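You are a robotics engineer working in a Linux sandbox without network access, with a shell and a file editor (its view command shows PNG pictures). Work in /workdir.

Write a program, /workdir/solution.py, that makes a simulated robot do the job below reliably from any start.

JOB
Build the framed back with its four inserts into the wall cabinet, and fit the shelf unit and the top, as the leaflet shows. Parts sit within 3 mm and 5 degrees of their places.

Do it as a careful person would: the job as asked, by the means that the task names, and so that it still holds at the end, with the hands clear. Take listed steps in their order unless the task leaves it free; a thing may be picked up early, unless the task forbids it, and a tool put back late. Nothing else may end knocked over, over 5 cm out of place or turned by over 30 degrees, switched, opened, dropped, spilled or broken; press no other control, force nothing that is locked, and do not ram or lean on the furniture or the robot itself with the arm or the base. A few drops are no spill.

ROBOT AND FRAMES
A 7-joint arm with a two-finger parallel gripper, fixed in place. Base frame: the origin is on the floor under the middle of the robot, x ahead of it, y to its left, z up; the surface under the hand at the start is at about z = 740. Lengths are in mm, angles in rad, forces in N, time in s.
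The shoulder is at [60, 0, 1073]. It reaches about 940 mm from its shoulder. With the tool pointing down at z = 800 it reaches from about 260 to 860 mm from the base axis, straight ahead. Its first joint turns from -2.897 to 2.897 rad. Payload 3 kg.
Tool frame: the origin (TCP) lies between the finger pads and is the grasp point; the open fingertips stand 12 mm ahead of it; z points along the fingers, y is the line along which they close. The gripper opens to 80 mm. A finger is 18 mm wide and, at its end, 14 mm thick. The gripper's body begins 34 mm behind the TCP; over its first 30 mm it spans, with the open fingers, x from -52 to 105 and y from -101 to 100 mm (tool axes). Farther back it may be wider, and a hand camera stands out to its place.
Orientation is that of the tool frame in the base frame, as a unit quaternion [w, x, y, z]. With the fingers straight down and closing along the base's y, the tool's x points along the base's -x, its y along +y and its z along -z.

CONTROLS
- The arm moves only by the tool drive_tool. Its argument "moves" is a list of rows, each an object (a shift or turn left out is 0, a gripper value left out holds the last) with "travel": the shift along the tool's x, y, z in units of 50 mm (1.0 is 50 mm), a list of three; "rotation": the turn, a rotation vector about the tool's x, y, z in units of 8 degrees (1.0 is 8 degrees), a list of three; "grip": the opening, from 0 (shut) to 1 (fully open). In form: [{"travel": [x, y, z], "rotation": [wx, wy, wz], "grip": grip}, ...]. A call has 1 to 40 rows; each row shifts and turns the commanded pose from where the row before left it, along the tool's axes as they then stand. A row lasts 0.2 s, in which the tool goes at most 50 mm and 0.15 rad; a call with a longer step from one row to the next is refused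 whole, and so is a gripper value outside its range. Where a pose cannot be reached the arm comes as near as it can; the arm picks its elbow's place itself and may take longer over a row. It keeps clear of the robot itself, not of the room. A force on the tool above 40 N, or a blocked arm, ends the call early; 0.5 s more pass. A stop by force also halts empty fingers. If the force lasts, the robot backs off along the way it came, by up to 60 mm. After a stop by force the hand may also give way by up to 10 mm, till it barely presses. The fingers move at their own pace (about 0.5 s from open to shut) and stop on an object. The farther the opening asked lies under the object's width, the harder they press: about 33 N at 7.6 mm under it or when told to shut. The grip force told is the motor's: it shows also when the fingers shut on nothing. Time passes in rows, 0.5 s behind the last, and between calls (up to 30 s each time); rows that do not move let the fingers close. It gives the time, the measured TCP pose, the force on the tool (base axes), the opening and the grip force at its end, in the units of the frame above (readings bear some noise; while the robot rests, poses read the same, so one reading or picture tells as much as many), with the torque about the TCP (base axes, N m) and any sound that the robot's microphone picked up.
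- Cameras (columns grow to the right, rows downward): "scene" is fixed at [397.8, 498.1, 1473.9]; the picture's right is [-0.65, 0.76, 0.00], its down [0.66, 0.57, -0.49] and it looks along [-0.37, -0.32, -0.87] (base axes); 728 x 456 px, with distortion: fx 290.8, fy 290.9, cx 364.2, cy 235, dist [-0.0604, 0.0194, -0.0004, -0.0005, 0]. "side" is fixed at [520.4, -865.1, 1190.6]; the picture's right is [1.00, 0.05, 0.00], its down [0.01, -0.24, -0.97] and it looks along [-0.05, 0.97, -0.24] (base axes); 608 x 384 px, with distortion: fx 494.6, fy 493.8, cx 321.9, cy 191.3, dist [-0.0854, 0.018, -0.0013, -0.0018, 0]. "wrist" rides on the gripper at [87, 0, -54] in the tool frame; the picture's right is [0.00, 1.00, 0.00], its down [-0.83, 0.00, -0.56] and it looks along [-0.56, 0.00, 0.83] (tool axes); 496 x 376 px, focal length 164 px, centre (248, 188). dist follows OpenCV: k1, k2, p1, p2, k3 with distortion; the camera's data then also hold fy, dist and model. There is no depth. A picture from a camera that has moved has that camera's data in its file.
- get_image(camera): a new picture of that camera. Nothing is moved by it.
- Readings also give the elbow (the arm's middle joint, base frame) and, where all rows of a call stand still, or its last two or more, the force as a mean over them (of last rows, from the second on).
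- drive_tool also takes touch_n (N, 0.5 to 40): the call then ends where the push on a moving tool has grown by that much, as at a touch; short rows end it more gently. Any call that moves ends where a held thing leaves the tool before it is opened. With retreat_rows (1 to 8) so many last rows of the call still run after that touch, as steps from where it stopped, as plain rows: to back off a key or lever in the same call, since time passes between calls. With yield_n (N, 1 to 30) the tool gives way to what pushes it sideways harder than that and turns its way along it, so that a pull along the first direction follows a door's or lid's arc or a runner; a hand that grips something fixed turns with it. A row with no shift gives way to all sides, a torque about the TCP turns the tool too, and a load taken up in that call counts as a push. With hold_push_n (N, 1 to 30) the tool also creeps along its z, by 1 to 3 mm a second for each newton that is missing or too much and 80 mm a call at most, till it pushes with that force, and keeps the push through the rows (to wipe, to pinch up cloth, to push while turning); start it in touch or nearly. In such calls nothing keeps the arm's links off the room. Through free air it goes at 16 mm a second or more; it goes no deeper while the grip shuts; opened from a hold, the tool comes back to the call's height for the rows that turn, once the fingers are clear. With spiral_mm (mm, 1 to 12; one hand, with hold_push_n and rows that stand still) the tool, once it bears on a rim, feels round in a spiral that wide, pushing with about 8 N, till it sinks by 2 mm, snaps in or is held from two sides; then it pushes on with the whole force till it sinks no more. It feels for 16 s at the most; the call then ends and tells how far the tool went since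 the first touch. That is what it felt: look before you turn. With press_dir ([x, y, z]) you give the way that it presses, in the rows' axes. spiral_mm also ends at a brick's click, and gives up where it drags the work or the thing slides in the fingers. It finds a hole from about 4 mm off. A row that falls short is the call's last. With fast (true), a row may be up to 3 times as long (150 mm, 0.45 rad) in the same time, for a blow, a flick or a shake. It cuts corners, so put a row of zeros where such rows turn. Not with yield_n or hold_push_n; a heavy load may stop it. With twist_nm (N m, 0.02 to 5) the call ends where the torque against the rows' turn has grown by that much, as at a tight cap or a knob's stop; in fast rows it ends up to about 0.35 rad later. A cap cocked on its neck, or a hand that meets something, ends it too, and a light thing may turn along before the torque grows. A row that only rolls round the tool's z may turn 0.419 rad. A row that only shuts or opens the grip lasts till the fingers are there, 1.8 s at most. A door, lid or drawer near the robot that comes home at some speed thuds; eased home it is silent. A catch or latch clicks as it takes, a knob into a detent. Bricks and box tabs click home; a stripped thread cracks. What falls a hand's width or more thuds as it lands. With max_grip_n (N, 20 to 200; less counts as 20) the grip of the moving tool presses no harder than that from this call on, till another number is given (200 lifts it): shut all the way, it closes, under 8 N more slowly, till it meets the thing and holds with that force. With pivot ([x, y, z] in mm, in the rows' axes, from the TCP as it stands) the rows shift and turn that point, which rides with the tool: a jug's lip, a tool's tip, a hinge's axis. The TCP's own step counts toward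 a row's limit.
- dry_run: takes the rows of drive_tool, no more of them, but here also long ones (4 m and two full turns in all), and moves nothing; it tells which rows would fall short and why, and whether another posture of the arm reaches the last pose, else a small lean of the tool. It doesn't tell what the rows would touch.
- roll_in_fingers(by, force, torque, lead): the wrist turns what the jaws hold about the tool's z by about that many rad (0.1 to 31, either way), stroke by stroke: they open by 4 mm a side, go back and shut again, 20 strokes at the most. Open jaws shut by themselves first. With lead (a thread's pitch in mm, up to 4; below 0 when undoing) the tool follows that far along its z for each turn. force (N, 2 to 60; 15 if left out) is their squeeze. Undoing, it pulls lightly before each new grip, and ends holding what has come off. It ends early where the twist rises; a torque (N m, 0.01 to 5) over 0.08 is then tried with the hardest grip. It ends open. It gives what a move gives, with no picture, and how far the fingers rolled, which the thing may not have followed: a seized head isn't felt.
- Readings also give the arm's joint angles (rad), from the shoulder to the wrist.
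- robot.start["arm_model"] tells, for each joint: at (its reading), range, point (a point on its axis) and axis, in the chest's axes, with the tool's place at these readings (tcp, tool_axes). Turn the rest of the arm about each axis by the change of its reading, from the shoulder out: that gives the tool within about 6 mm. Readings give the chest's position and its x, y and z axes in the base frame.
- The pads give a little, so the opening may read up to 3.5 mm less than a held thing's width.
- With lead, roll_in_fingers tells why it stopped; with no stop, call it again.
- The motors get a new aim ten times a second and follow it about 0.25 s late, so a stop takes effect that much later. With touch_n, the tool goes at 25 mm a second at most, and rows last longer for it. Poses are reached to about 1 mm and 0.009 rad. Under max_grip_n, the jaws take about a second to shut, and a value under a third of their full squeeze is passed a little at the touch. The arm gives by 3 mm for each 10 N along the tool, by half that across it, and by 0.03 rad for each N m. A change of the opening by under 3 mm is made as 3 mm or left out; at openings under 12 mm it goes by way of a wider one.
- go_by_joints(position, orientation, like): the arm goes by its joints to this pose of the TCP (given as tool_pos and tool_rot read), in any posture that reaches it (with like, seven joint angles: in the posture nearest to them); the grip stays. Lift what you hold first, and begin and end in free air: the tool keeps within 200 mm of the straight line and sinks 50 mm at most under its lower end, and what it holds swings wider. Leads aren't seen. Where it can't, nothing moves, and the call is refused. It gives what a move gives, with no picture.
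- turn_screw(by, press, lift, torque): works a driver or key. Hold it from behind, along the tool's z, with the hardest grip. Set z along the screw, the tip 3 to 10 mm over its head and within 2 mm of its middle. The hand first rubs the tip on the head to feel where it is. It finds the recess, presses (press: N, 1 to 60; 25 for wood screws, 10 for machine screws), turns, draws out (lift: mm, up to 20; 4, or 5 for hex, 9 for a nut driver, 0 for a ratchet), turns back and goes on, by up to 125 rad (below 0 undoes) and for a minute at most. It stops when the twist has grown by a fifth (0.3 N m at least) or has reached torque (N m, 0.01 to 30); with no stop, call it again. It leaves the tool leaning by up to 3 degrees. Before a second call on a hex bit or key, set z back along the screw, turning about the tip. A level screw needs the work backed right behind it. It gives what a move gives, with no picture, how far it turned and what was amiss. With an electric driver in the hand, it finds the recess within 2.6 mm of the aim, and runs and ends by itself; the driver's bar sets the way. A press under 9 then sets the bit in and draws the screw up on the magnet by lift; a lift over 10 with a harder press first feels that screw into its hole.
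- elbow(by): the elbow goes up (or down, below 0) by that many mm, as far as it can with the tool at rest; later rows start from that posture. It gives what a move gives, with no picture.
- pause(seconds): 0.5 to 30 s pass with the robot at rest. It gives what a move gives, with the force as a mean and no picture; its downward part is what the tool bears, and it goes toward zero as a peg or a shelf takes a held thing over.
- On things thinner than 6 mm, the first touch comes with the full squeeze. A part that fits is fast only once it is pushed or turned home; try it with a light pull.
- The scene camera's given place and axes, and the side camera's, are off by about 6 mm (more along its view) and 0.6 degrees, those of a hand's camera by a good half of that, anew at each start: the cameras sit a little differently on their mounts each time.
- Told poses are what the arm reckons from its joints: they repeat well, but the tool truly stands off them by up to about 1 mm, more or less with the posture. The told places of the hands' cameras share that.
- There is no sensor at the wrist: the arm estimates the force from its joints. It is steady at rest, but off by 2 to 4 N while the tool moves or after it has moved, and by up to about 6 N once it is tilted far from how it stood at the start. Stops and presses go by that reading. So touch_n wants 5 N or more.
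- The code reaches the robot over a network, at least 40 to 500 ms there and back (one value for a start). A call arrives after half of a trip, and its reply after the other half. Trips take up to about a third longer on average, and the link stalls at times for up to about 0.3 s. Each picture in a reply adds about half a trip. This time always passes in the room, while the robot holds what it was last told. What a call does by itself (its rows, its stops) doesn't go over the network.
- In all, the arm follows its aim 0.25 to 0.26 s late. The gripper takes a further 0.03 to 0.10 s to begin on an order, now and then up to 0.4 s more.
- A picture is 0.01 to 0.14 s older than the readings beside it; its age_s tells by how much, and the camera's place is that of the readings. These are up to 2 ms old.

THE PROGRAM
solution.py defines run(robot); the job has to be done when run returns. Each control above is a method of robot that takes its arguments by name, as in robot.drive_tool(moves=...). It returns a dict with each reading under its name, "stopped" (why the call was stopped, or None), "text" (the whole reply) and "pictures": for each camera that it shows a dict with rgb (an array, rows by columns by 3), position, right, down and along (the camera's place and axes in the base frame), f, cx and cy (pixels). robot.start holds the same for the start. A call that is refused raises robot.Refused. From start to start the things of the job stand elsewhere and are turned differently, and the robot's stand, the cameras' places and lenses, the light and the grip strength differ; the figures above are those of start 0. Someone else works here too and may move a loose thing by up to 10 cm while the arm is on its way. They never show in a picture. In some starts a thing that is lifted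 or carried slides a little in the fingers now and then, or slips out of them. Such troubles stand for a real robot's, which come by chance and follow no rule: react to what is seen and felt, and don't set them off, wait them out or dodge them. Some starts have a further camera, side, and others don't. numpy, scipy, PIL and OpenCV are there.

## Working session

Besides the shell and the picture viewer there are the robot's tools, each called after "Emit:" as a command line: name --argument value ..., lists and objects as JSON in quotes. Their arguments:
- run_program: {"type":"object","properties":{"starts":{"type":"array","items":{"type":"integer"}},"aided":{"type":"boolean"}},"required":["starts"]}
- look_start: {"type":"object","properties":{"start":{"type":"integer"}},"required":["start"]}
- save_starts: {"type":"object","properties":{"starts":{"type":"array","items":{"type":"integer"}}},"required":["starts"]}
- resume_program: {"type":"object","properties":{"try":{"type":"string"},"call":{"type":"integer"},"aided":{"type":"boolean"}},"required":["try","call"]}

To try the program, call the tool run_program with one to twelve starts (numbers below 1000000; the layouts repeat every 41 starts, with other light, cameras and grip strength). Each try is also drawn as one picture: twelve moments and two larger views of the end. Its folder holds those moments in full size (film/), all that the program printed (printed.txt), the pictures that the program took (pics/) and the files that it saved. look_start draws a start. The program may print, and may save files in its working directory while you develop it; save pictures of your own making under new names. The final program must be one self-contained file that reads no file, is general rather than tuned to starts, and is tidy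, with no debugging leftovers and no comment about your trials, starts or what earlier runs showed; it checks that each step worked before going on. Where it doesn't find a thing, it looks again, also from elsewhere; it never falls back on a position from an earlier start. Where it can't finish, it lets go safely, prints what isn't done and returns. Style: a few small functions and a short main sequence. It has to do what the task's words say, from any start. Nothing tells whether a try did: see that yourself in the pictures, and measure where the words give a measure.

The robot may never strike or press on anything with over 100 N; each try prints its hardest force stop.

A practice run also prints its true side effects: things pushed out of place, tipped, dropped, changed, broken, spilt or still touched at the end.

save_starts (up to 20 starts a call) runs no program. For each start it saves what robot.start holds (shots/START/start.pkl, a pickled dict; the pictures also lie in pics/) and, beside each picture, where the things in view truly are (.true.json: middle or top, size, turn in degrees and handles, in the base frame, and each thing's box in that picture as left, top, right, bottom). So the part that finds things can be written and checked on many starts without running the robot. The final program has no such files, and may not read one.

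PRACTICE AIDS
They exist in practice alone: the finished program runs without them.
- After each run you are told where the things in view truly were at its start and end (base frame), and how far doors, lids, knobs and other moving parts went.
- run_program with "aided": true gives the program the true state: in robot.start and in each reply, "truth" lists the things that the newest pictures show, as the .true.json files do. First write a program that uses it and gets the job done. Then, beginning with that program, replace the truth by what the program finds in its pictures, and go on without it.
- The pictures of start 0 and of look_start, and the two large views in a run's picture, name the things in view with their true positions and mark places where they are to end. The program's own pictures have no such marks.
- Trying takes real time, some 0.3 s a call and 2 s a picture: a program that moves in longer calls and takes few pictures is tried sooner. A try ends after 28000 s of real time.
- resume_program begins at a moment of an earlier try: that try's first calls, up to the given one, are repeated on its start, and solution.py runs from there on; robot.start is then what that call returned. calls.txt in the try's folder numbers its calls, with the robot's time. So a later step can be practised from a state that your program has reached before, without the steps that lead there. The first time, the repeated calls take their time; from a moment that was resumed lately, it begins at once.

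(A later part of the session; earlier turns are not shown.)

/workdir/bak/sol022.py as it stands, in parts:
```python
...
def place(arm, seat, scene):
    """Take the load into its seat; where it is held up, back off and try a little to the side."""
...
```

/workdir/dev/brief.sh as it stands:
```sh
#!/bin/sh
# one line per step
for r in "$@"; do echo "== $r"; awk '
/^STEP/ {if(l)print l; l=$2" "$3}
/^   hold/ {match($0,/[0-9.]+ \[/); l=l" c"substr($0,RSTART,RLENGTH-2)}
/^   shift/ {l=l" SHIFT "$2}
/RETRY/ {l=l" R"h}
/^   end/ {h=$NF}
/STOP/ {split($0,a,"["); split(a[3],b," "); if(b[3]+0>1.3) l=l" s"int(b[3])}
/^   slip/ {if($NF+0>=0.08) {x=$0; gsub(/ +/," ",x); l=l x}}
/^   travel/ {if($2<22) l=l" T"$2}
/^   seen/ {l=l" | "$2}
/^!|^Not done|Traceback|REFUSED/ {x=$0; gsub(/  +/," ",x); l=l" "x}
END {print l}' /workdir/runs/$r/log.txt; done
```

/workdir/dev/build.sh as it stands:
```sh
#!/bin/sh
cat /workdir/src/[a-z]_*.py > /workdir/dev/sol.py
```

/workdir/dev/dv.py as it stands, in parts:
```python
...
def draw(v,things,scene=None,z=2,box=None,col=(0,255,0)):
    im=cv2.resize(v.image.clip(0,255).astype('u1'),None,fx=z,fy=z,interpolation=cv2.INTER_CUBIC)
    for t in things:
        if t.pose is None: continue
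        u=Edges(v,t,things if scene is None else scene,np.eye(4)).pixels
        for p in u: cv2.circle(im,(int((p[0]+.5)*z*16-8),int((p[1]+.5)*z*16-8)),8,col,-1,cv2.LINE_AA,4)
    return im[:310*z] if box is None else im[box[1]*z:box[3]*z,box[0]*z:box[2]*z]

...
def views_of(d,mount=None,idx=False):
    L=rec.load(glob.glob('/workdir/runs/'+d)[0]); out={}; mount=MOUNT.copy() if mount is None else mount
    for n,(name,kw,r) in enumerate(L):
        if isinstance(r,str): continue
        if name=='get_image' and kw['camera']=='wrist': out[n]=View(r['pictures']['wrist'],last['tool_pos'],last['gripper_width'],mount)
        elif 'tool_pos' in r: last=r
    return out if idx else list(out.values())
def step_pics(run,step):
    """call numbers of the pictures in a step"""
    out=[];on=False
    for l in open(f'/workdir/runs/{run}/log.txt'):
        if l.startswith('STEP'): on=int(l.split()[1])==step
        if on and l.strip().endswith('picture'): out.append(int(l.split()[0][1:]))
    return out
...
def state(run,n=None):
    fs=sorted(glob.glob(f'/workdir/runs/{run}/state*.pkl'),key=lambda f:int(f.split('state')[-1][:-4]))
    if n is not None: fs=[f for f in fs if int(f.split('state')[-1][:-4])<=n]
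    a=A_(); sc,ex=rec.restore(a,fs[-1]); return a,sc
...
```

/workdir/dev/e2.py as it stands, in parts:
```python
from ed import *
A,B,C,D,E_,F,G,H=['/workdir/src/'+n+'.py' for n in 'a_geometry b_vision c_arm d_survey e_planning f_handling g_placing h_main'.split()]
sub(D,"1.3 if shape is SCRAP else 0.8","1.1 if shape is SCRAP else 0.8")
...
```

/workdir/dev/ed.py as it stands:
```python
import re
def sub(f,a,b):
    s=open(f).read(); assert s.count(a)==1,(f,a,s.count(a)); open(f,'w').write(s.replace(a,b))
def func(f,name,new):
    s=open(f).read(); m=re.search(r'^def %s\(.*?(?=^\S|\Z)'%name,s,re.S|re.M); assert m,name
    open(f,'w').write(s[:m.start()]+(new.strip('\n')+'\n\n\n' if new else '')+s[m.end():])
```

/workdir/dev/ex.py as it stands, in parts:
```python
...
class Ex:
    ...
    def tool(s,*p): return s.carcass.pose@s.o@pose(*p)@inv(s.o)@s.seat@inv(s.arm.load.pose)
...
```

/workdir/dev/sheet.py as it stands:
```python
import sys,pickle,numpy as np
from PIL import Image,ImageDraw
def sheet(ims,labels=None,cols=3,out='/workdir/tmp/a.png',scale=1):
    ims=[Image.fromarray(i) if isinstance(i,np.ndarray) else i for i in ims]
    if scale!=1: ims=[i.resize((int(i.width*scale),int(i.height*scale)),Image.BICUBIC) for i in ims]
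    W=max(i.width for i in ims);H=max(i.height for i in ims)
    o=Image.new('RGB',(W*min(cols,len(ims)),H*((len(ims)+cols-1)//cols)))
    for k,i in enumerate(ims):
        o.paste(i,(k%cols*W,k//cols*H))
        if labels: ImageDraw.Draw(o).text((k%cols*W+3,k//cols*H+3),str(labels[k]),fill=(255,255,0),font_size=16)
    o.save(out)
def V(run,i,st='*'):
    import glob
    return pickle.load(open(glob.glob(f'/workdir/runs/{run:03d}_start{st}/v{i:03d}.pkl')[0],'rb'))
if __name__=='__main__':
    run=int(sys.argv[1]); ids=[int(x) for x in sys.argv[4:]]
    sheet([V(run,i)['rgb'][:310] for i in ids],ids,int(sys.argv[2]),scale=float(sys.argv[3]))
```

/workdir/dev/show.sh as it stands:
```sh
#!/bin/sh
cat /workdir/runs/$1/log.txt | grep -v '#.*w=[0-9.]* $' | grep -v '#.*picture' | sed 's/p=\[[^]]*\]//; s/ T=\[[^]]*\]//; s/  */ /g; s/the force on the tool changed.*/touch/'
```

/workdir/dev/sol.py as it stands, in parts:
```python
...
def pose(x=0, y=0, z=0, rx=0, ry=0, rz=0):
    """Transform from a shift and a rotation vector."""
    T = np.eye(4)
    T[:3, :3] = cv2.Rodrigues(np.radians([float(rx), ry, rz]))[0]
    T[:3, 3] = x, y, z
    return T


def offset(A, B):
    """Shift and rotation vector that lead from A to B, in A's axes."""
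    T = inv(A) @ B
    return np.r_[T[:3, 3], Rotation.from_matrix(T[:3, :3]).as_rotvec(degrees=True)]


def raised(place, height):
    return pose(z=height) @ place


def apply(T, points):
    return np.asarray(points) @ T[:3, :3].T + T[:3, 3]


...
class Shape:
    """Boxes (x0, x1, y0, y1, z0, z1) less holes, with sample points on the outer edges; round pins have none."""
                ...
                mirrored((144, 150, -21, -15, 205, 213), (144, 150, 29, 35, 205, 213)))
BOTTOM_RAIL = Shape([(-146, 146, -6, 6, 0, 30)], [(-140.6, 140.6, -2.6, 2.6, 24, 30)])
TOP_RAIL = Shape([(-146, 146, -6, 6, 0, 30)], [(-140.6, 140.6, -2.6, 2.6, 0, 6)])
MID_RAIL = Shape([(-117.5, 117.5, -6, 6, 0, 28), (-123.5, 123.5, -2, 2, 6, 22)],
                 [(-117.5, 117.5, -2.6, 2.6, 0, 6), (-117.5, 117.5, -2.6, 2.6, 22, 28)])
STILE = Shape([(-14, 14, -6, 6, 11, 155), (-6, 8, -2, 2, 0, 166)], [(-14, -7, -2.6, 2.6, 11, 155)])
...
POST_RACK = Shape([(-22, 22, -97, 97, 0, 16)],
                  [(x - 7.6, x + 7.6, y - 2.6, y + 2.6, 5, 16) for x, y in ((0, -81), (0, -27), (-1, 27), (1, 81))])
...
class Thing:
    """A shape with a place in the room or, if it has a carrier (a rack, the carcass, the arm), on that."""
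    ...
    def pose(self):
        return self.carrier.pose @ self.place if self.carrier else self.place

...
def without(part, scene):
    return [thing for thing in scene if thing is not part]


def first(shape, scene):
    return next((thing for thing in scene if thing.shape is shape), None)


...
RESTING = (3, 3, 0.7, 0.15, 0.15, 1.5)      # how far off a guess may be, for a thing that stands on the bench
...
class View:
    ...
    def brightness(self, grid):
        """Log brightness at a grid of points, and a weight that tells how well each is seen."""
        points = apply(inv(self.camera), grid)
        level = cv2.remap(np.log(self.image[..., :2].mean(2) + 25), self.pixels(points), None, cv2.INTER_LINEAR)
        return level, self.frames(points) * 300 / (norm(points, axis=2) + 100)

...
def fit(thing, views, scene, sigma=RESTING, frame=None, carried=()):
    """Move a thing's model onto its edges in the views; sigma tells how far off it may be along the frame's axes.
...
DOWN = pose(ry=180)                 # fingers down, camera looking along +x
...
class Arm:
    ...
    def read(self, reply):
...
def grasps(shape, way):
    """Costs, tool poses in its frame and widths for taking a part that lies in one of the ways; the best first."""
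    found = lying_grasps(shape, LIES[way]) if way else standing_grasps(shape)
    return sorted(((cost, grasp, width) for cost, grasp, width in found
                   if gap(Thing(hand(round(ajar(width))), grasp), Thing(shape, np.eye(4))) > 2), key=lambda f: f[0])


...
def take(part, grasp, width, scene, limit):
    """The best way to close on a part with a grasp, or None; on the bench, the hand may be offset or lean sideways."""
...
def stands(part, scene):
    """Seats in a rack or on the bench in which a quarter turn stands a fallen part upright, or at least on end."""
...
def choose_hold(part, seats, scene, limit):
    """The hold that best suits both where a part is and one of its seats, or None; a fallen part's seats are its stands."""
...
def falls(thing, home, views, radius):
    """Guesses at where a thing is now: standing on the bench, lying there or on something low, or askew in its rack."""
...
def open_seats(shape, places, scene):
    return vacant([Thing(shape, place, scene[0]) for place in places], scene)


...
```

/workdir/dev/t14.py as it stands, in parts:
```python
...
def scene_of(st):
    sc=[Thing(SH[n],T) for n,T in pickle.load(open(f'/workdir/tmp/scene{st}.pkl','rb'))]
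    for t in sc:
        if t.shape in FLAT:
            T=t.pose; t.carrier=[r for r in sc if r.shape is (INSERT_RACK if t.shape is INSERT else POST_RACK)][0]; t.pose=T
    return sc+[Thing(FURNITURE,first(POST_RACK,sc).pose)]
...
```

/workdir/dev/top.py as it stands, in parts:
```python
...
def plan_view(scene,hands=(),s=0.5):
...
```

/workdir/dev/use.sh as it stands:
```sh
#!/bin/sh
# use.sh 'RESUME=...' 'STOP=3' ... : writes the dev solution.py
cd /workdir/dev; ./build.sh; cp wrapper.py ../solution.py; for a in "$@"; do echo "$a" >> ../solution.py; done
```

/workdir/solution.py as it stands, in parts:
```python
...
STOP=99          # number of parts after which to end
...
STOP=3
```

View /workdir/runs/029_start54/film.png

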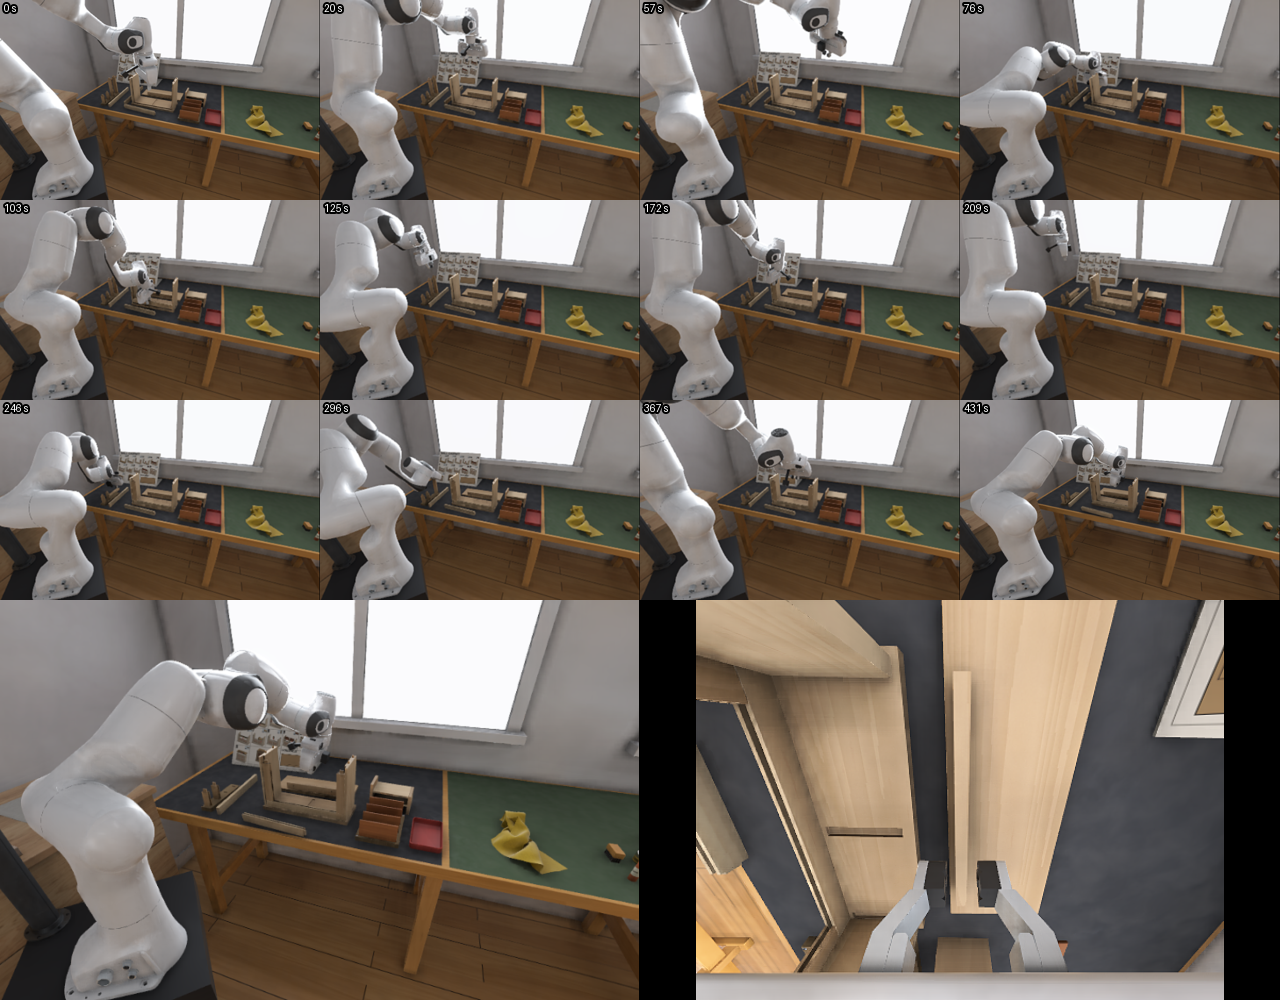

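```bash
cd /workdir
cd dev; cat > t47.py <<'E'
from dv import *
run='029_start54'; ids=step_pics(run,2); print(ids); a,sc=state(run); vs=views_of(run,a.mount,True)
r=first(POST_RACK,sc)
sheet([draw(vs[i],[r],[r],z=2) for i in ids[10:15]],ids[10:15],3,scale=.62)
E
python t47.py
```

```text
[4, 8, 11, 14, 17, 20, 23, 27, 30, 41, 44, 52, 55, 58, 65, 72, 75, 83, 86, 89, 94, 98, 105, 110, 113, 126, 129]
```

View /workdir/tmp/a.png

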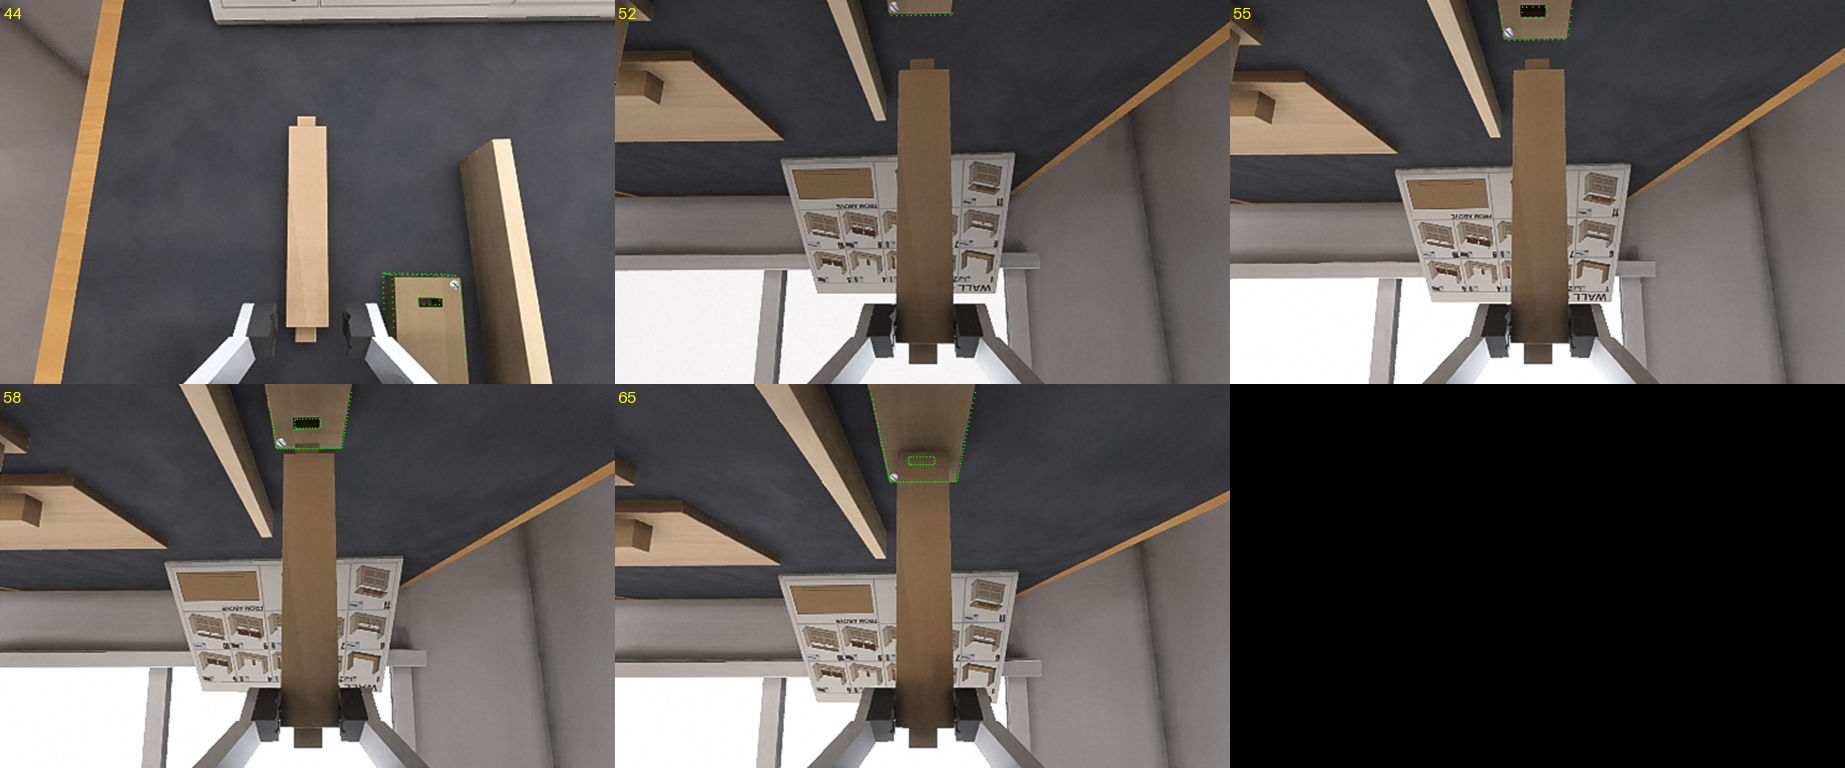

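```bash
cd /workdir/dev && cat t22.py; ./show.sh 028_start77 | awk '/^STEP 6/{on=1} on' | cut -c1-170 | head -48; grep -n "middle rail" ../runs/028_start77/log.txt | head -20 | cut -c1-150
```

```text
from dv import *
run=sys.argv[1]; step=int(sys.argv[2]); which=[int(a) for a in sys.argv[3:]]
vs=pics(run,step,which or None)
print(step_pics(run,step))
sheet([cv2.resize(v.image.clip(0,255).astype('u1'),None,fx=2,fy=2,interpolation=cv2.INTER_CUBIC)[:640] for v in vs],None,2)
STEP 6 middle rail
 hold middle rail 2.8 [ 25. 0. -25. -0. -0. -180.] [0. 0. 0. 0. 0. 0.]
 travel 40 3 [0, 0]
 watch [('carcass', 0.68), ('top', 0.67), ('middle rail', 0.6), ('top rail', 0.96)]
 far fit 0.62 [-2.78 0.7 0.27 -0. 0.02 0.19]
 near fit 0.60 [-0.25 -0.07 0.57 0. 0.03 0.08]
 gripped 11.8 [-0.03 -0.17 -0.3 -0.09 0.28 0.01]
 travel 40 3 [0, 0]
 fit middle rail 0.42 [-0. -0.02 -0.07 0.01 0.01 -0.08] 0.72 [-0. -0.24 -0.93 0.01 3.71 0.12]
 fit carcass 0.70 [ 1.22 1.61 0. 0. -0. -0.08] 0.70 [ 1.23 1.75 -0.3 0. -0. -0.07]
 fit middle rail 0.72 [-0. -0.05 0.06 -0.01 -0.01 0.11] 0.71 [ 0. -0.02 1.48 0. 0.81 0.09]
 fit carcass 0.70 [-0.08 0.02 -0.16 0. -0. 0.04] 0.71 [-0.09 0.07 -0.36 0. -0. 0.05]
 fit middle rail 0.52 [-0. -0.24 0.02 -0. -0.01 -0.65] 0.71 [-0. -0.02 1.82 0.04 -3.32 -0.54]
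 fit carcass 0.82 [ 0.86 -3.67 0.21 -0. -0. 0.73] 0.94 [ 0.78 -4.15 0.38 0. -0. 1.2 ]
 thread 76.7 [-2.41 3.21 72.43 -0.11 -3.96 -2.01] left 81.0
 RETRY
 #336 drive t=612.2 F=[1.0, 1.2, 1.5] w=11.4 stopped in row 5: touch
 fit middle rail 0.48 [ 0. 0.32 -0.05 -0.01 0.01 -0.17] 0.69 [-0. 0.08 -1.98 0.01 2.83 0.14]
 fit carcass 0.41 [ 0.9 -1.54 -0.14 -0. -0. 0.12] 0.92 [ 4.33 0.67 0.32 0. -0. 1.8 ]
 thread 79.3 [-5.47 -3.33 68.41 0.34 3.4 -1.33] left 75.8
 at [ 0. 0. 55. 0. 0. 0.] [-0.99 0.02 55.37 0.07 0.41 0.12] 
 fit middle rail 0.69 [-0. -0.09 0.13 -0.02 -0.04 -0.35] 0.68 [-0. -0.06 0.1 0.01 -0.54 -0.34]
 fit carcass 0.51 [ 0.9 -0.76 -0.06 0. -0. 0.34] 0.86 [ 2.75 0.39 0.27 0. -0. 1.53]
 end [-4.23 -2.38 55.36 -0.01 0.34 -1.76] left 56.1
 at [ 0. 0. 18. 0. 0. 0.] [-0.85 -0.45 18.69 -0.29 0.5 -0.11] 
 at [ 0. 0. 15. 0. 0. 0.] [-0.43 0.23 15.93 -0.25 0.39 -0.11] 
 #348 drive t=629.0 F=[-0.5, -0.6, 1.8] w=11.4 stopped in row 3: touch
 at [ 0. 0. -3. 0. 0. 0.] [-0.45 -0.19 11.04 -0.33 0.61 0.03] STOP
 #350 drive t=634.0 F=[-1.8, 0.6, 2.3] w=11.4 stopped in row 3: touch
 at [ 0. 0. -3. 0. 0. 0.] [-0.26 0.38 10.96 -0.11 0.32 0.15] STOP
 fit middle rail 0.70 [-0. 0.06 0.13 -0.02 -0.04 0.03] 0.69 [-0. 0.06 0.31 0. -0.66 0.1 ]
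 fit carcass 0.39 [ 0.94 -1.75 -0.26 -0. -0. 0.24] 0.88 [ 4.03 1.47 -1.17 -0. 0. 2.14]
 end [-4.29 -3.07 12.29 -0.11 0.29 -2. ] left 12.9
 RETRY
 at [ 0. -0.9 19.92 0. 0. 0. ] [ 0.01 -0.47 19.86 0.07 -0.12 -0.15] 
 at [ 0. -0.9 16.92 0. 0. 0. ] [-0.03 -1.03 16.76 0.06 -0.12 0.07] 
 #356 drive t=641.2 F=[0.6, 0.1, 1.3] w=11.4 stopped in row 3: touch
 at [ 0. -0.9 -3. 0. 0. 0. ] [ 0.05 -1.27 12.14 0.17 -0.08 0.11] STOP
 #358 drive t=646.4 F=[-0.7, -0.6, 2.0] w=11.4 stopped in row 3: touch
 at [ 0. -0.9 -3. 0. 0. 0. ] [ 0.23 -0.65 12.09 0.28 -0.41 -0.03] STOP
 fit middle rail 0.71 [-0. -0.02 0.13 -0.02 -0.04 0.02] 0.70 [-0. -0.01 0.12 0. -0.9 0.08]
 fit carcass 0.40 [ 1.29 -1.6 -0.24 -0. -0. 0.16] 0.86 [ 3.8 0.76 -0.56 0. 0. 1.88]
 end [-3.99 -3.8 12.78 0.34 -0.42 -1.75] left 13.7
 RETRY
 at [ 0. 0.7 20.71 0. 0. 0. ] [-0.36 -0.39 20.95 -0.39 0.32 -0.35] 
 at [ 0. 0.7 17.71 0. 0. 0. ] [ 0.14 0.33 17.98 -0.25 0.25 -0.09] 
 #364 drive t=653.8 F=[-0.7, -1.1, 2.5] w=11.4 stopped in row 3: touch
 at [ 0. 0.7 -3. 0. 0. 0. ] [-0.02 0.28 12.64 0.08 0.35 -0.08] STOP
55:    middle rail 0 0.44 1.14
56:    middle rail 0 0.41 0.46
57:    middle rail 0 0.3 0.86
58:    middle rail 0 0.25 0.7
71:   watch [('bottom rail', 0.82), ('middle rail', 0.61)]
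214:   watch [('middle rail', 0.77)]
280:   watch [('middle rail', 0.81), ('top rail', 0.97)]
478:STEP 6 middle rail
479:   hold middle rail 2.8 [  25.    0.  -25.   -0.   -0. -180.] [0. 0. 0. 0. 0. 0.]
485:   watch [('carcass', 0.68), ('top', 0.67), ('middle rail', 0.6), ('top rail', 0.96)]
501:   fit middle rail 0.42 [-0.   -0.02 -0.07  0.01  0.01 -0.08] 0.72 [-0.   -0.24 -0.93  0.01  3.71  0.12]
505:   fit middle rail 0.72 [-0.   -0.05  0.06 -0.01 -0.01  0.11] 0.71 [ 0.   -0.02  1.48  0.    0.81  0.09]
517:   fit middle rail 0.52 [-0.   -0.24  0.02 -0.   -0.01 -0.65] 0.71 [-0.   -0.02  1.82  0.04 -3.32 -0.54]
532:   fit middle rail 0.48 [ 0.    0.32 -0.05 -0.01  0.01 -0.17] 0.69 [-0.    0.08 -1.98  0.01  2.83  0.14]
538:   fit middle rail 0.69 [-0.   -0.09  0.13 -0.02 -0.04 -0.35] 0.68 [-0.   -0.06  0.1   0.01 -0.54 -0.34]
551:   fit middle rail 0.70 [-0.    0.06  0.13 -0.02 -0.04  0.03] 0.69 [-0.    0.06  0.31  0.   -0.66  0.1 ]
566:   fit middle rail 0.71 [-0.   -0.02  0.13 -0.02 -0.04  0.02] 0.70 [-0.   -0.01  0.12  0.   -0.9   0.08]
581:   fit middle rail 0.68 [-0.   -0.07  0.12 -0.02 -0.03  0.01] 0.68 [-0.   -0.    0.11  0.   -1.23  0.  ]
596:   fit middle rail 0.67 [-0.    0.    0.11 -0.02 -0.03  0.03] 0.68 [-0.    0.06  0.09  0.   -1.15  0.03]
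611:   fit middle rail 0.67 [-0.   -0.05  0.1  -0.01 -0.03 -0.18] 0.68 [ 0.    0.01 -0.1   0.01 -1.6  -0.13]
```

```bash
cd /workdir/dev && cat > t48.py <<'E'
from dv import *
run='028_start77'; ids=step_pics(run,6); print(ids); a,sc=state(run,ids[0]); vs=views_of(run,a.mount,True)
r=first(MID_RAIL,sc)
sheet([draw(vs[i],[r] if k<2 else [],sc,z=2) for k,i in enumerate(ids[:6])],ids[:6],2,scale=.95)
E
python t48.py
```

```text
[302, 305, 313, 316, 319, 330, 342, 345, 352, 360, 368, 376, 384, 392, 399, 405, 419, 424, 427, 430, 434, 437, 445, 448, 451, 462, 474, 486, 498, 501, 507, 510, 516, 522, 528, 535, 542, 549, 555, 571, 574, 582, 585, 588, 599, 611, 623, 635, 638, 644, 650, 653, 659, 665, 673, 680, 687, 694, 700]
```

View /workdir/tmp/a.png

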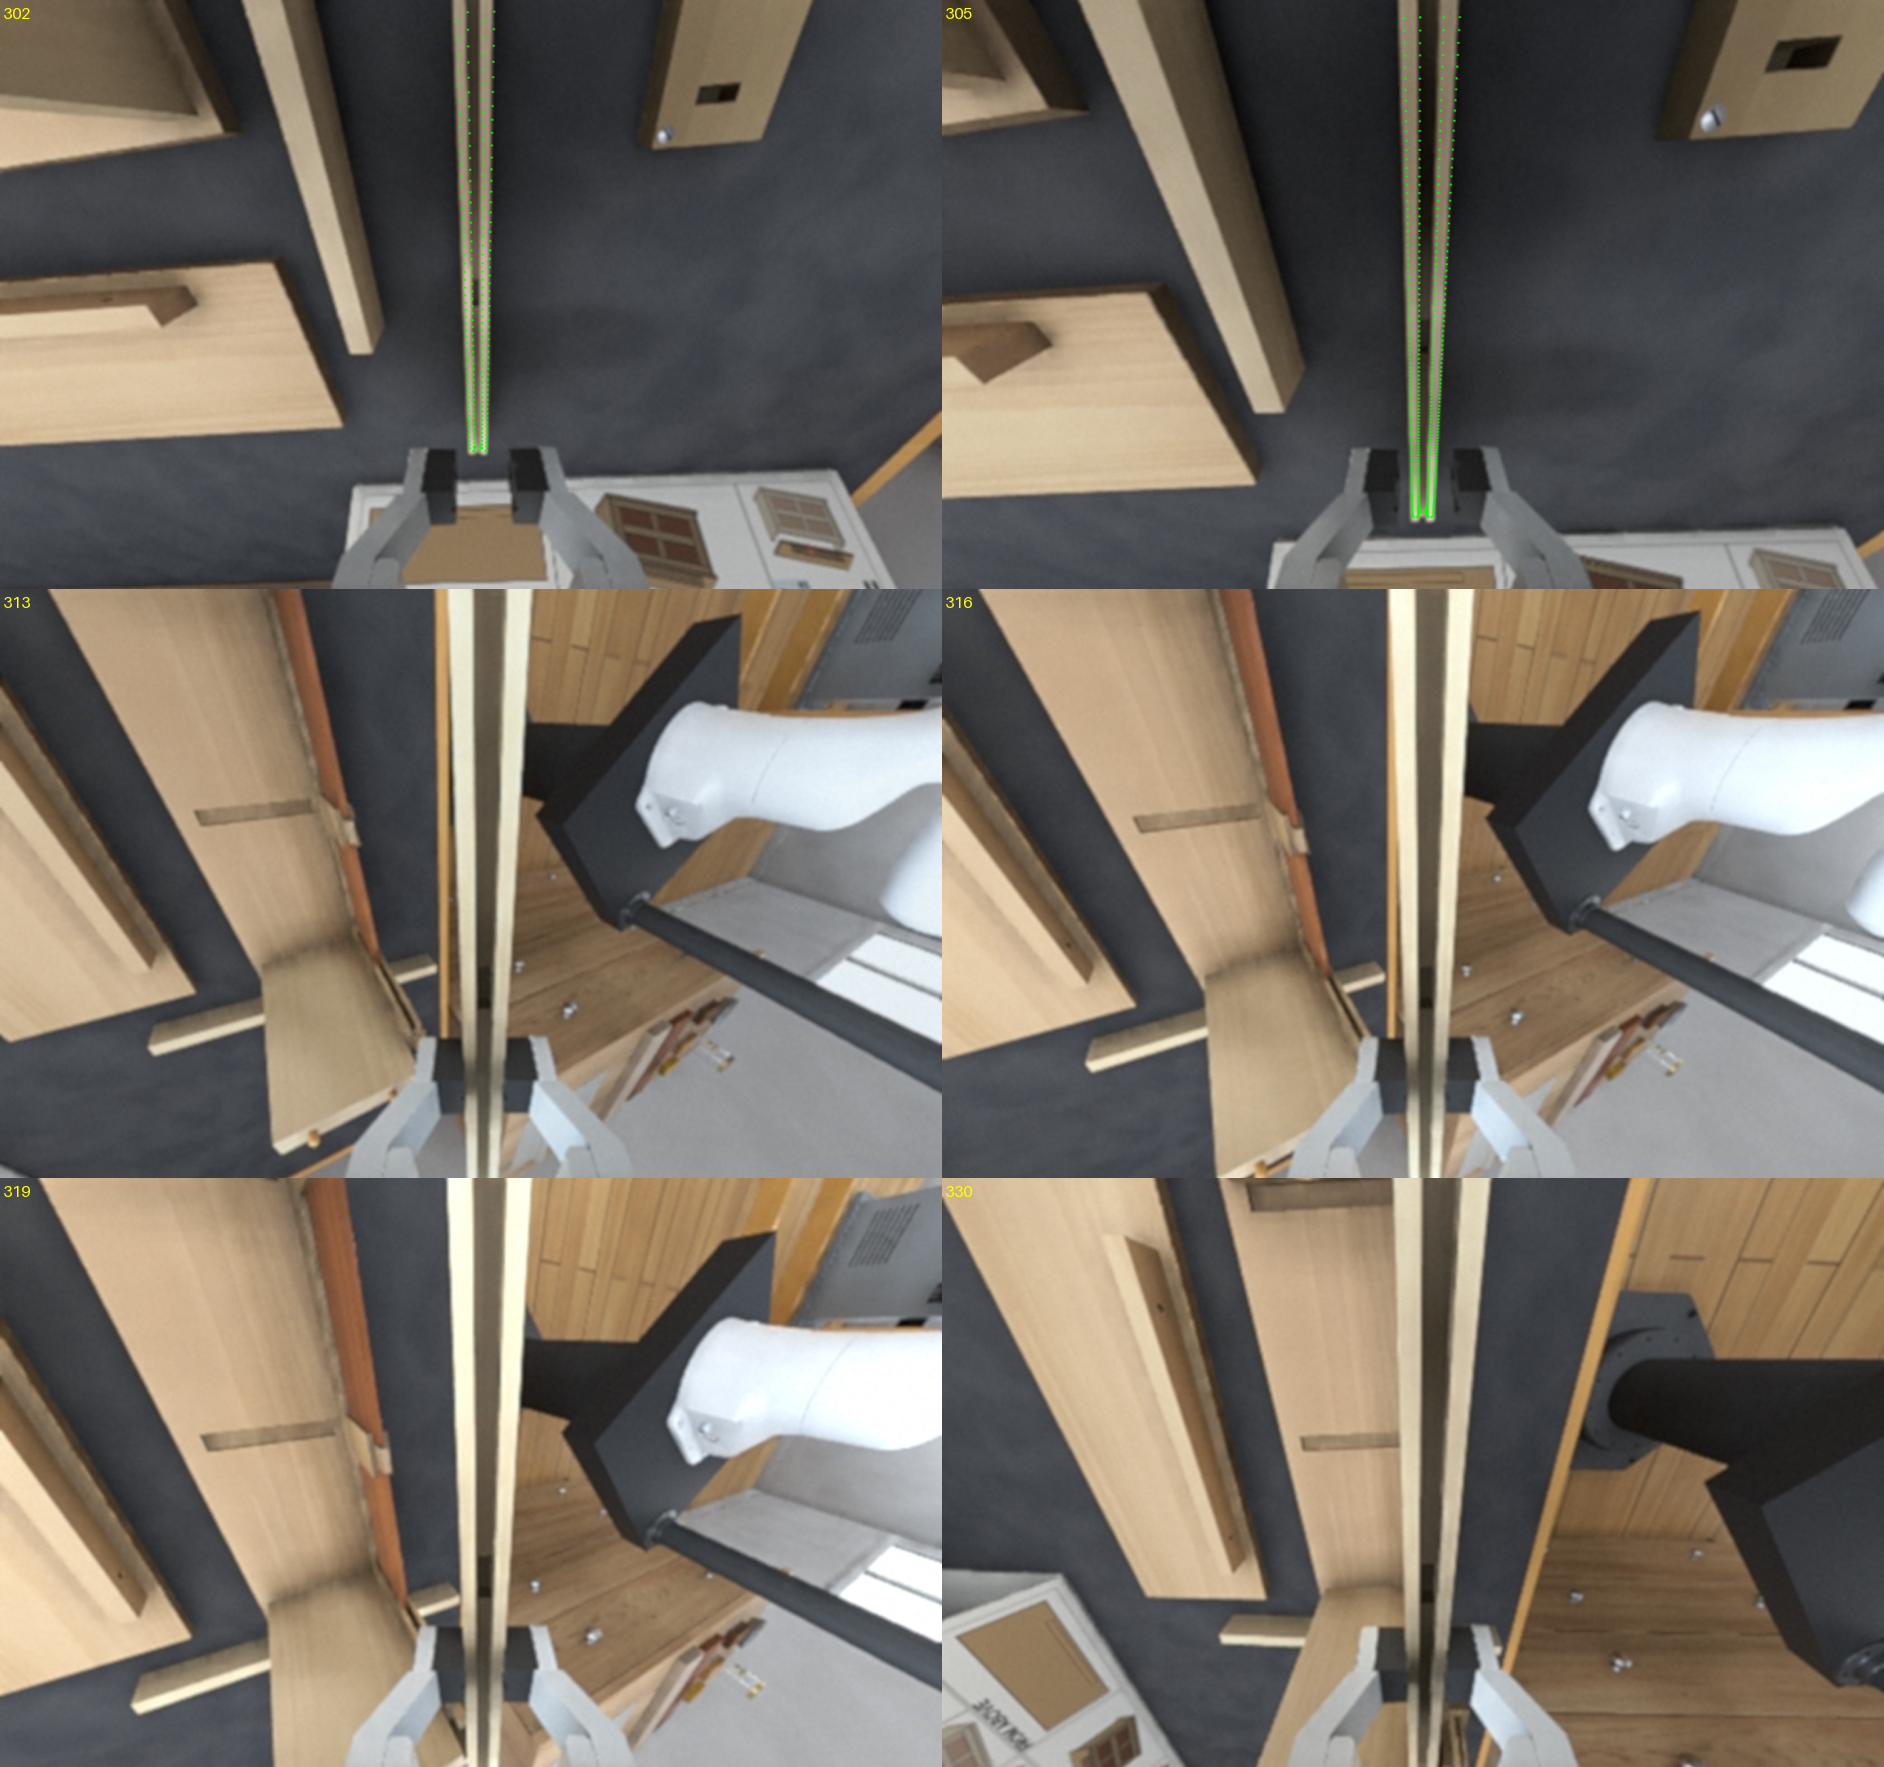

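```bash
cd /workdir/dev && cat > t49.py <<'E'
from dv import *
import re,io,contextlib
rows=[];labels=[]
for d in sorted(glob.glob('/workdir/runs/02[58]_*')):
    run=d.split('/')[-1]; lines=open(d+'/log.txt').read().split('\n')
    vs=None
    for step,shape in ((0,BOTTOM_RAIL),(6,MID_RAIL)):
        on=False;g=None;pic=[];gr=False;fits=[]
        for l in lines:
            if l.startswith('STEP'): on=int(l.split()[1])==step
            if not on: continue
            if l.startswith('   hold') and not pic: g=np.array(re.findall(r'\[([^\]]*)\]',l)[0].split(),float); gr=False
            if l.startswith('   gripped') and g is not None: gr=True
            if gr and l.strip().endswith('picture'): pic.append(int(l.split()[0][1:]))
        if len(pic)<3: continue
        if vs is None: a,sc=state(run); vs=views_of(run,a.mount,True)
        v=vs[pic[1]]; grasp=DOWN@pose(*g); t=Thing(shape,v.tool@inv(grasp)); b=t.pose; pads=t.pose@pose(*grasp[:3,3])
        for _ in range(2): s=fit(t,[v],[],(0.01,0.5,5,0.3,2.5,0.3),pads)
        o=offset(pads,t.pose@inv(b)@pads)
        x,y=np.meshgrid(np.arange(-30,30,.1),np.arange(-3.5,3.5,.2))
        lv,w=v.brightness(apply(t.pose,np.dstack([x,y,x*0+shape.high[2]-6])))
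        im=np.exp(lv)-25; im=(im/np.median(im[15:20])*110).clip(0,255).astype('u1'); im=cv2.cvtColor(im,cv2.COLOR_GRAY2RGB)
        for xx in (-7.6,7.6): cv2.line(im,(int((30+xx)*10),0),(int((30+xx)*10),8),(255,0,0),1)
        im=np.hstack([np.zeros((35,330,3),'u1'),im]); rows.append(im); labels.append('%s %d g%d t%d r%d z%.1f ry%.1f'%(run[9:],step,g[0],g[4],abs(g[5]),o[2],o[4]))
sheet(rows,labels,2)
E
python t49.py
```

```text
(no output)
```

View /workdir/tmp/a.png

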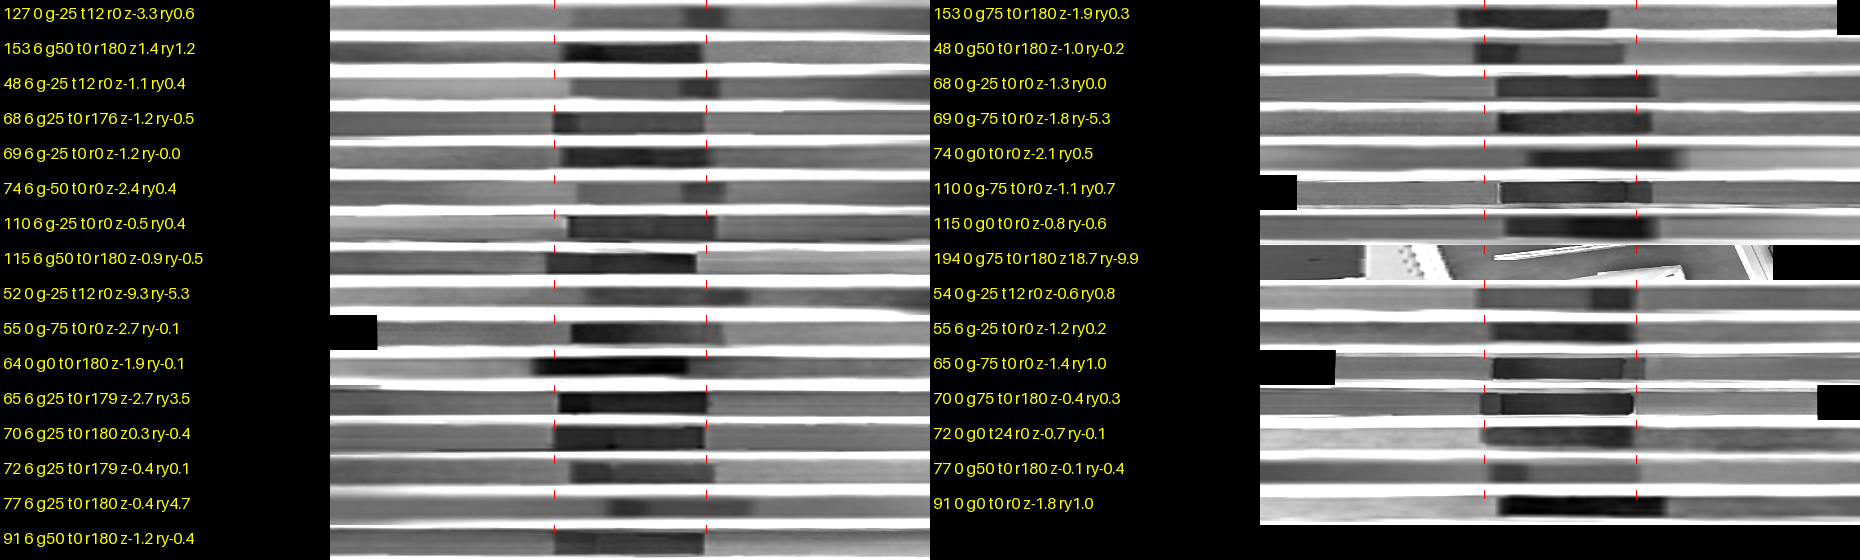

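```bash
cd /workdir/dev && cat > e3.py <<'E'
from ed import *
A,B,C,D,E_,F,G,H=['/workdir/src/'+n+'.py' for n in 'a_geometry b_vision c_arm d_survey e_planning f_handling g_placing h_main'.split()]
sub(A,"[(-140.6, 140.6, -2.6, 2.6, 24, 30)])","[(-140.6, 140.6, -2.6, 2.6, 24, 30), (-7.5, 7.5, -2.6, 2.6, 19, 24)])")
sub(A,"(-117.5, 117.5, -2.6, 2.6, 22, 28)])","(-117.5, 117.5, -2.6, 2.6, 22, 28), (-7.5, 7.5, -2.6, 2.6, 17, 22)])")
E
python e3.py; ./build.sh; cat > t50.py <<'E'
from dv import *
import re,io,contextlib
OLD={BOTTOM_RAIL:Shape([(-146, 146, -6, 6, 0, 30)], [(-140.6, 140.6, -2.6, 2.6, 24, 30)]),MID_RAIL:Shape([(-117.5, 117.5, -6, 6, 0, 28), (-123.5, 123.5, -2, 2, 6, 22)],[(-117.5, 117.5, -2.6, 2.6, 0, 6), (-117.5, 117.5, -2.6, 2.6, 22, 28)])}
for d in sorted(glob.glob('/workdir/runs/02[58]_*')):
    run=d.split('/')[-1]; lines=open(d+'/log.txt').read().split('\n')
    vs=None
    for step,shape in ((0,BOTTOM_RAIL),(6,MID_RAIL)):
        on=False;g=None;pic=[];pre=[];gr=False
        for l in lines:
            if l.startswith('STEP'): on=int(l.split()[1])==step
            if not on: continue
            if l.startswith('   hold') and not pic: g=np.array(re.findall(r'\[([^\]]*)\]',l)[0].split(),float); gr=False
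            if l.startswith('   gripped') and g is not None: gr=True
            if l.strip().endswith('picture'): (pic if gr else pre).append(int(l.split()[0][1:]))
        if len(pic)<3 or '194' in run: continue
        if vs is None: a,sc=state(run); vs=views_of(run,a.mount,True)
        grasp=DOWN@pose(*g); P=raised(vs[pre[-1]].tool,-40)@inv(grasp); out='%-14s %d'%(run,step)
        for sh in (OLD[shape],shape):
            t=Thing(sh,P); fit(t,[vs[pre[-2]]],[],RESTING); s=fit(t,[vs[i] for i in pre[-2:]],[],(1,1,.7,.15,.15,.5)); out+='  pre x%5.1f %.2f'%(offset(P,t.pose)[0],s)
        v=vs[pic[1]]
        for sh in (OLD[shape],shape):
            t=Thing(sh,v.tool@inv(grasp)); b=t.pose; pads=t.pose@pose(*grasp[:3,3])
            for _ in range(2): s=fit(t,[v],[],(0.01,0.5,5,0.3,2.5,0.3),pads)
            o=offset(pads,t.pose@inv(b)@pads); out+='  hand z%5.1f ry%5.1f %.2f'%(o[2],o[4],s)
        print(out)
E
python t50.py
```

```text
025_start127   0  pre x -1.0 0.91  pre x  0.6 0.92  hand z -3.3 ry  0.6 0.90  hand z -3.3 ry  0.5 0.89
025_start153   0  pre x  1.0 0.92  pre x -1.8 0.91  hand z -1.9 ry  0.3 0.82  hand z -2.0 ry  0.3 0.79
025_start153   6  pre x  0.8 0.73  pre x  1.0 0.73  hand z  1.4 ry  1.2 0.52  hand z -0.6 ry -0.2 0.54
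025_start48    0  pre x  1.2 0.98  pre x -1.1 0.98  hand z -1.0 ry -0.2 0.88  hand z  1.4 ry  1.3 0.85
025_start48    6  pre x  2.2 0.91  pre x  0.5 0.90  hand z -1.1 ry  0.4 0.84  hand z -0.7 ry  0.1 0.82
025_start68    0  pre x  0.1 0.97  pre x  0.6 0.97  hand z -1.3 ry  0.0 0.83  hand z  0.7 ry -1.5 0.81
025_start68    6  pre x -0.5 0.97  pre x -0.4 0.96  hand z -1.2 ry -0.5 0.90  hand z -0.6 ry -0.2 0.89
025_start69    0  pre x -0.0 0.95  pre x  2.0 0.94  hand z -1.8 ry -5.3 0.91  hand z -1.8 ry -5.3 0.89
025_start69    6  pre x -0.9 0.89  pre x -0.6 0.89  hand z -1.2 ry -0.0 0.72  hand z -2.0 ry  0.5 0.72
025_start74    0  pre x -0.5 0.97  pre x  0.6 0.97  hand z -2.1 ry  0.5 0.85  hand z -2.1 ry  0.5 0.83
025_start74    6  pre x -1.4 0.89  pre x  0.6 0.89  hand z -2.4 ry  0.4 0.75  hand z -2.6 ry  0.6 0.74
028_start110   0  pre x -0.5 0.95  pre x  0.6 0.96  hand z -1.1 ry  0.7 0.82  hand z -1.1 ry  0.5 0.78
028_start110   6  pre x -0.7 0.96  pre x -0.4 0.96  hand z -0.5 ry  0.4 0.94  hand z  0.4 ry -0.2 0.92
028_start115   0  pre x -0.3 0.95  pre x  0.5 0.95  hand z -0.8 ry -0.6 0.76  hand z  0.4 ry -1.0 0.76
028_start115   6  pre x  0.5 0.96  pre x -0.6 0.96  hand z -0.9 ry -0.5 0.80  hand z  1.2 ry  0.8 0.77
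028_start52    0  pre x  0.0 0.85  pre x  1.1 0.85  hand z -9.3 ry -5.3 0.72  hand z -8.0 ry -6.1 0.70
028_start54    0  pre x  0.1 0.98  pre x -1.0 0.98  hand z -0.6 ry  0.8 0.84  hand z -0.7 ry  0.8 0.83
028_start55    0  pre x -1.2 0.95  pre x  0.9 0.94  hand z -2.7 ry -0.1 0.77  hand z -2.5 ry -0.2 0.74
028_start55    6  pre x -2.0 0.87  pre x -1.1 0.87  hand z -1.2 ry  0.2 0.61  hand z -1.3 ry  0.3 0.61
028_start64    0  pre x  0.1 0.98  pre x -0.1 0.98  hand z -1.9 ry -0.1 0.90  hand z -0.6 ry  0.8 0.89
028_start65    0  pre x  0.1 0.93  pre x  0.5 0.93  hand z -1.4 ry  1.0 0.78  hand z -1.2 ry  0.9 0.76
028_start65    6  pre x  0.0 0.97  pre x  0.0 0.97  hand z -2.7 ry  3.5 0.87  hand z -3.3 ry  3.1 0.88
028_start70    0  pre x  0.2 0.95  pre x -0.1 0.95  hand z -0.4 ry  0.3 0.79  hand z -1.2 ry -1.2 0.78
028_start70    6  pre x -0.1 0.96  pre x  0.4 0.96  hand z  0.3 ry -0.4 0.93  hand z  0.5 ry -0.3 0.93
028_start72    0  pre x  0.7 0.97  pre x -0.1 0.96  hand z -0.7 ry -0.1 0.96  hand z -1.1 ry  0.1 0.96
028_start72    6  pre x  0.1 0.91  pre x  0.3 0.91  hand z -0.4 ry  0.1 0.91  hand z -2.7 ry -1.2 0.90
028_start77    0  pre x  1.1 0.89  pre x  1.0 0.89  hand z -0.1 ry -0.4 0.86  hand z -1.2 ry -1.1 0.85
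028_start77    6  pre x  0.2 0.65  pre x  3.1 0.67  hand z -0.4 ry  4.7 0.72  hand z -0.3 ry  4.8 0.70
028_start91    0  pre x -0.2 0.96  pre x -0.3 0.96  hand z -1.8 ry  1.0 0.81  hand z -0.7 ry  0.2 0.80
028_start91    6  pre x  0.2 0.95  pre x  0.2 0.95  hand z -1.2 ry -0.4 0.90  hand z -1.0 ry -0.4 0.90
```

```bash
cd /workdir/dev && ./brief.sh 028_start52 | cut -c1-260; cat top.py; cat > t51.py <<'E'
from dv import *
run='028_start52'; ids=step_pics(run,5); a,sc=state(run,ids[-1]+12)
for t in sc: print(t.name, offset(sc[0].pose,t.pose))
print(sc[0].middle)
E
python t51.py
```

```text
== 028_start52
0 bottom c6.9 R26.2 | 0.79
1 stile c5.3 | 0.56
2 stile c3.1 | 0.52
3 muntin c2.5 s3 | 0.44
4 insert c2.4 | 0.50
5 insert c5.3 slip [-11.75 -2. ] 0.51 0.54 +0.41 R148.0 R147.3 | 0.25
6 middle Not done, as the middle rail cannot be picked up. Still to fit: middle rail, shelf unit, muntin, insert, insert, top rail, top. ! end
from t14 import *
def plan_view(scene,hands=(),s=0.5):
    im=np.full((int(1250*s),int(1100*s),3),40,'u1')
    px=lambda P:np.c_[(P[:,0]+100)*s,(1000-P[:,1])*s].round().astype('i4')
    B=[(apply(t.pose,list(itertools.product(*b))),t) for t in scene for b in t.shape.hull]
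    for C,t in sorted(B,key=lambda c:c[0][:,2].max()):
        h=C[:,2].max()-BENCH; cv2.fillConvexPoly(im,cv2.convexHull(px(C)),(int(90+min(h,200)*.8),int(160-min(h,200)*.5),70))
    for T,op in hands:
        for b in hand(op).hull: cv2.polylines(im,[cv2.convexHull(px(apply(T,list(itertools.product(*b)))))],True,(120,200,255))
    cv2.circle(im,tuple(px(SHOULDER[None])[0]),int(796*s),(255,255,255)); cv2.circle(im,tuple(px(SHOULDER[None])[0]),5,(255,255,255))
    return im
if __name__=='__main__':
    S=list(map(int,sys.argv[1:])); sheet([plan_view(scene_of(s),s=.42) for s in S],S,4)
carcass [ 0.  0.  0. -0.  0.  0.]
leaflet [ 442.88 -280.04    3.12   -1.27  -45.93  169.2 ]
top [ -25.5  -289.65   -0.2     0.05    0.42  117.74]
shelf unit [-281.37 -351.82   -0.14   -0.25   -0.06 -152.53]
insert rack [-248.72  -96.55   -0.18    0.      0.03    8.5 ]
insert [-252.41  -71.82    2.82    0.      0.03    8.5 ]
insert [-259.8   -22.37    2.83    0.      0.03    8.5 ]
post rack [ 370.43  -12.45    0.09    0.13   -0.   -171.63]
muntin [ 358.62   67.69    5.08    0.13   -0.   -171.63]
middle rail [274.6  -88.82  -1.23   0.01   0.05 -81.69]
top rail [299.82 -67.06   0.69   0.11  -0.04  99.21]
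furniture [ 370.51  -12.65    0.15    0.23    0.06 -171.39]
bottom rail [  0. -46.   7.   0.   0. 180.]
stile [-132.  -46.   26.    0.    0.  180.]
stile [132. -46.  26.  -0.   0.   0.]
muntin [  0. -46.  26.  -0.   0.   0.]
insert [-65.5 -46.   31.    0.    0.  180. ]
insert [ 65.5 -46.   31.    0.    0.  180. ]
[345.11 327.93 844.12]
```

```bash
cd /workdir/dev && cat > t51.py <<'E'
from top import *
run='028_start52'; ids=step_pics(run,5); a,sc=state(run,ids[-1]+12)
part=first(MID_RAIL,sc); o=without(part,sc); seats=open_seats(MID_RAIL,FILLING[2][1],sc)
hs=sorted([(round(h.cost,1),round(c,1),offset(DOWN,g).round(),offset(np.eye(4),h.lean).round()) for c,g,w in grasps(MID_RAIL,0) if (h:=take(part,g,w,o,60))],key=lambda h:h[0])
print(len(hs)); [print(h) for h in hs[:8]]
h=choose_hold(part,seats,o,80); print(h and h.cost)
print(part.pose[2,3])
part.place[2,3]=BENCH+.3
h=choose_hold(part,seats,o,80); print(h and (h.cost,offset(DOWN,h.grasp),offset(np.eye(4),h.lean)))
sheet([plan_view(sc,s=.45)]+[plan_view(scene_of(s),s=.45) for s in (35,37)],[52,35,37],3)
E
python t51.py
```

```text
0
None
740.622542821622
None
```

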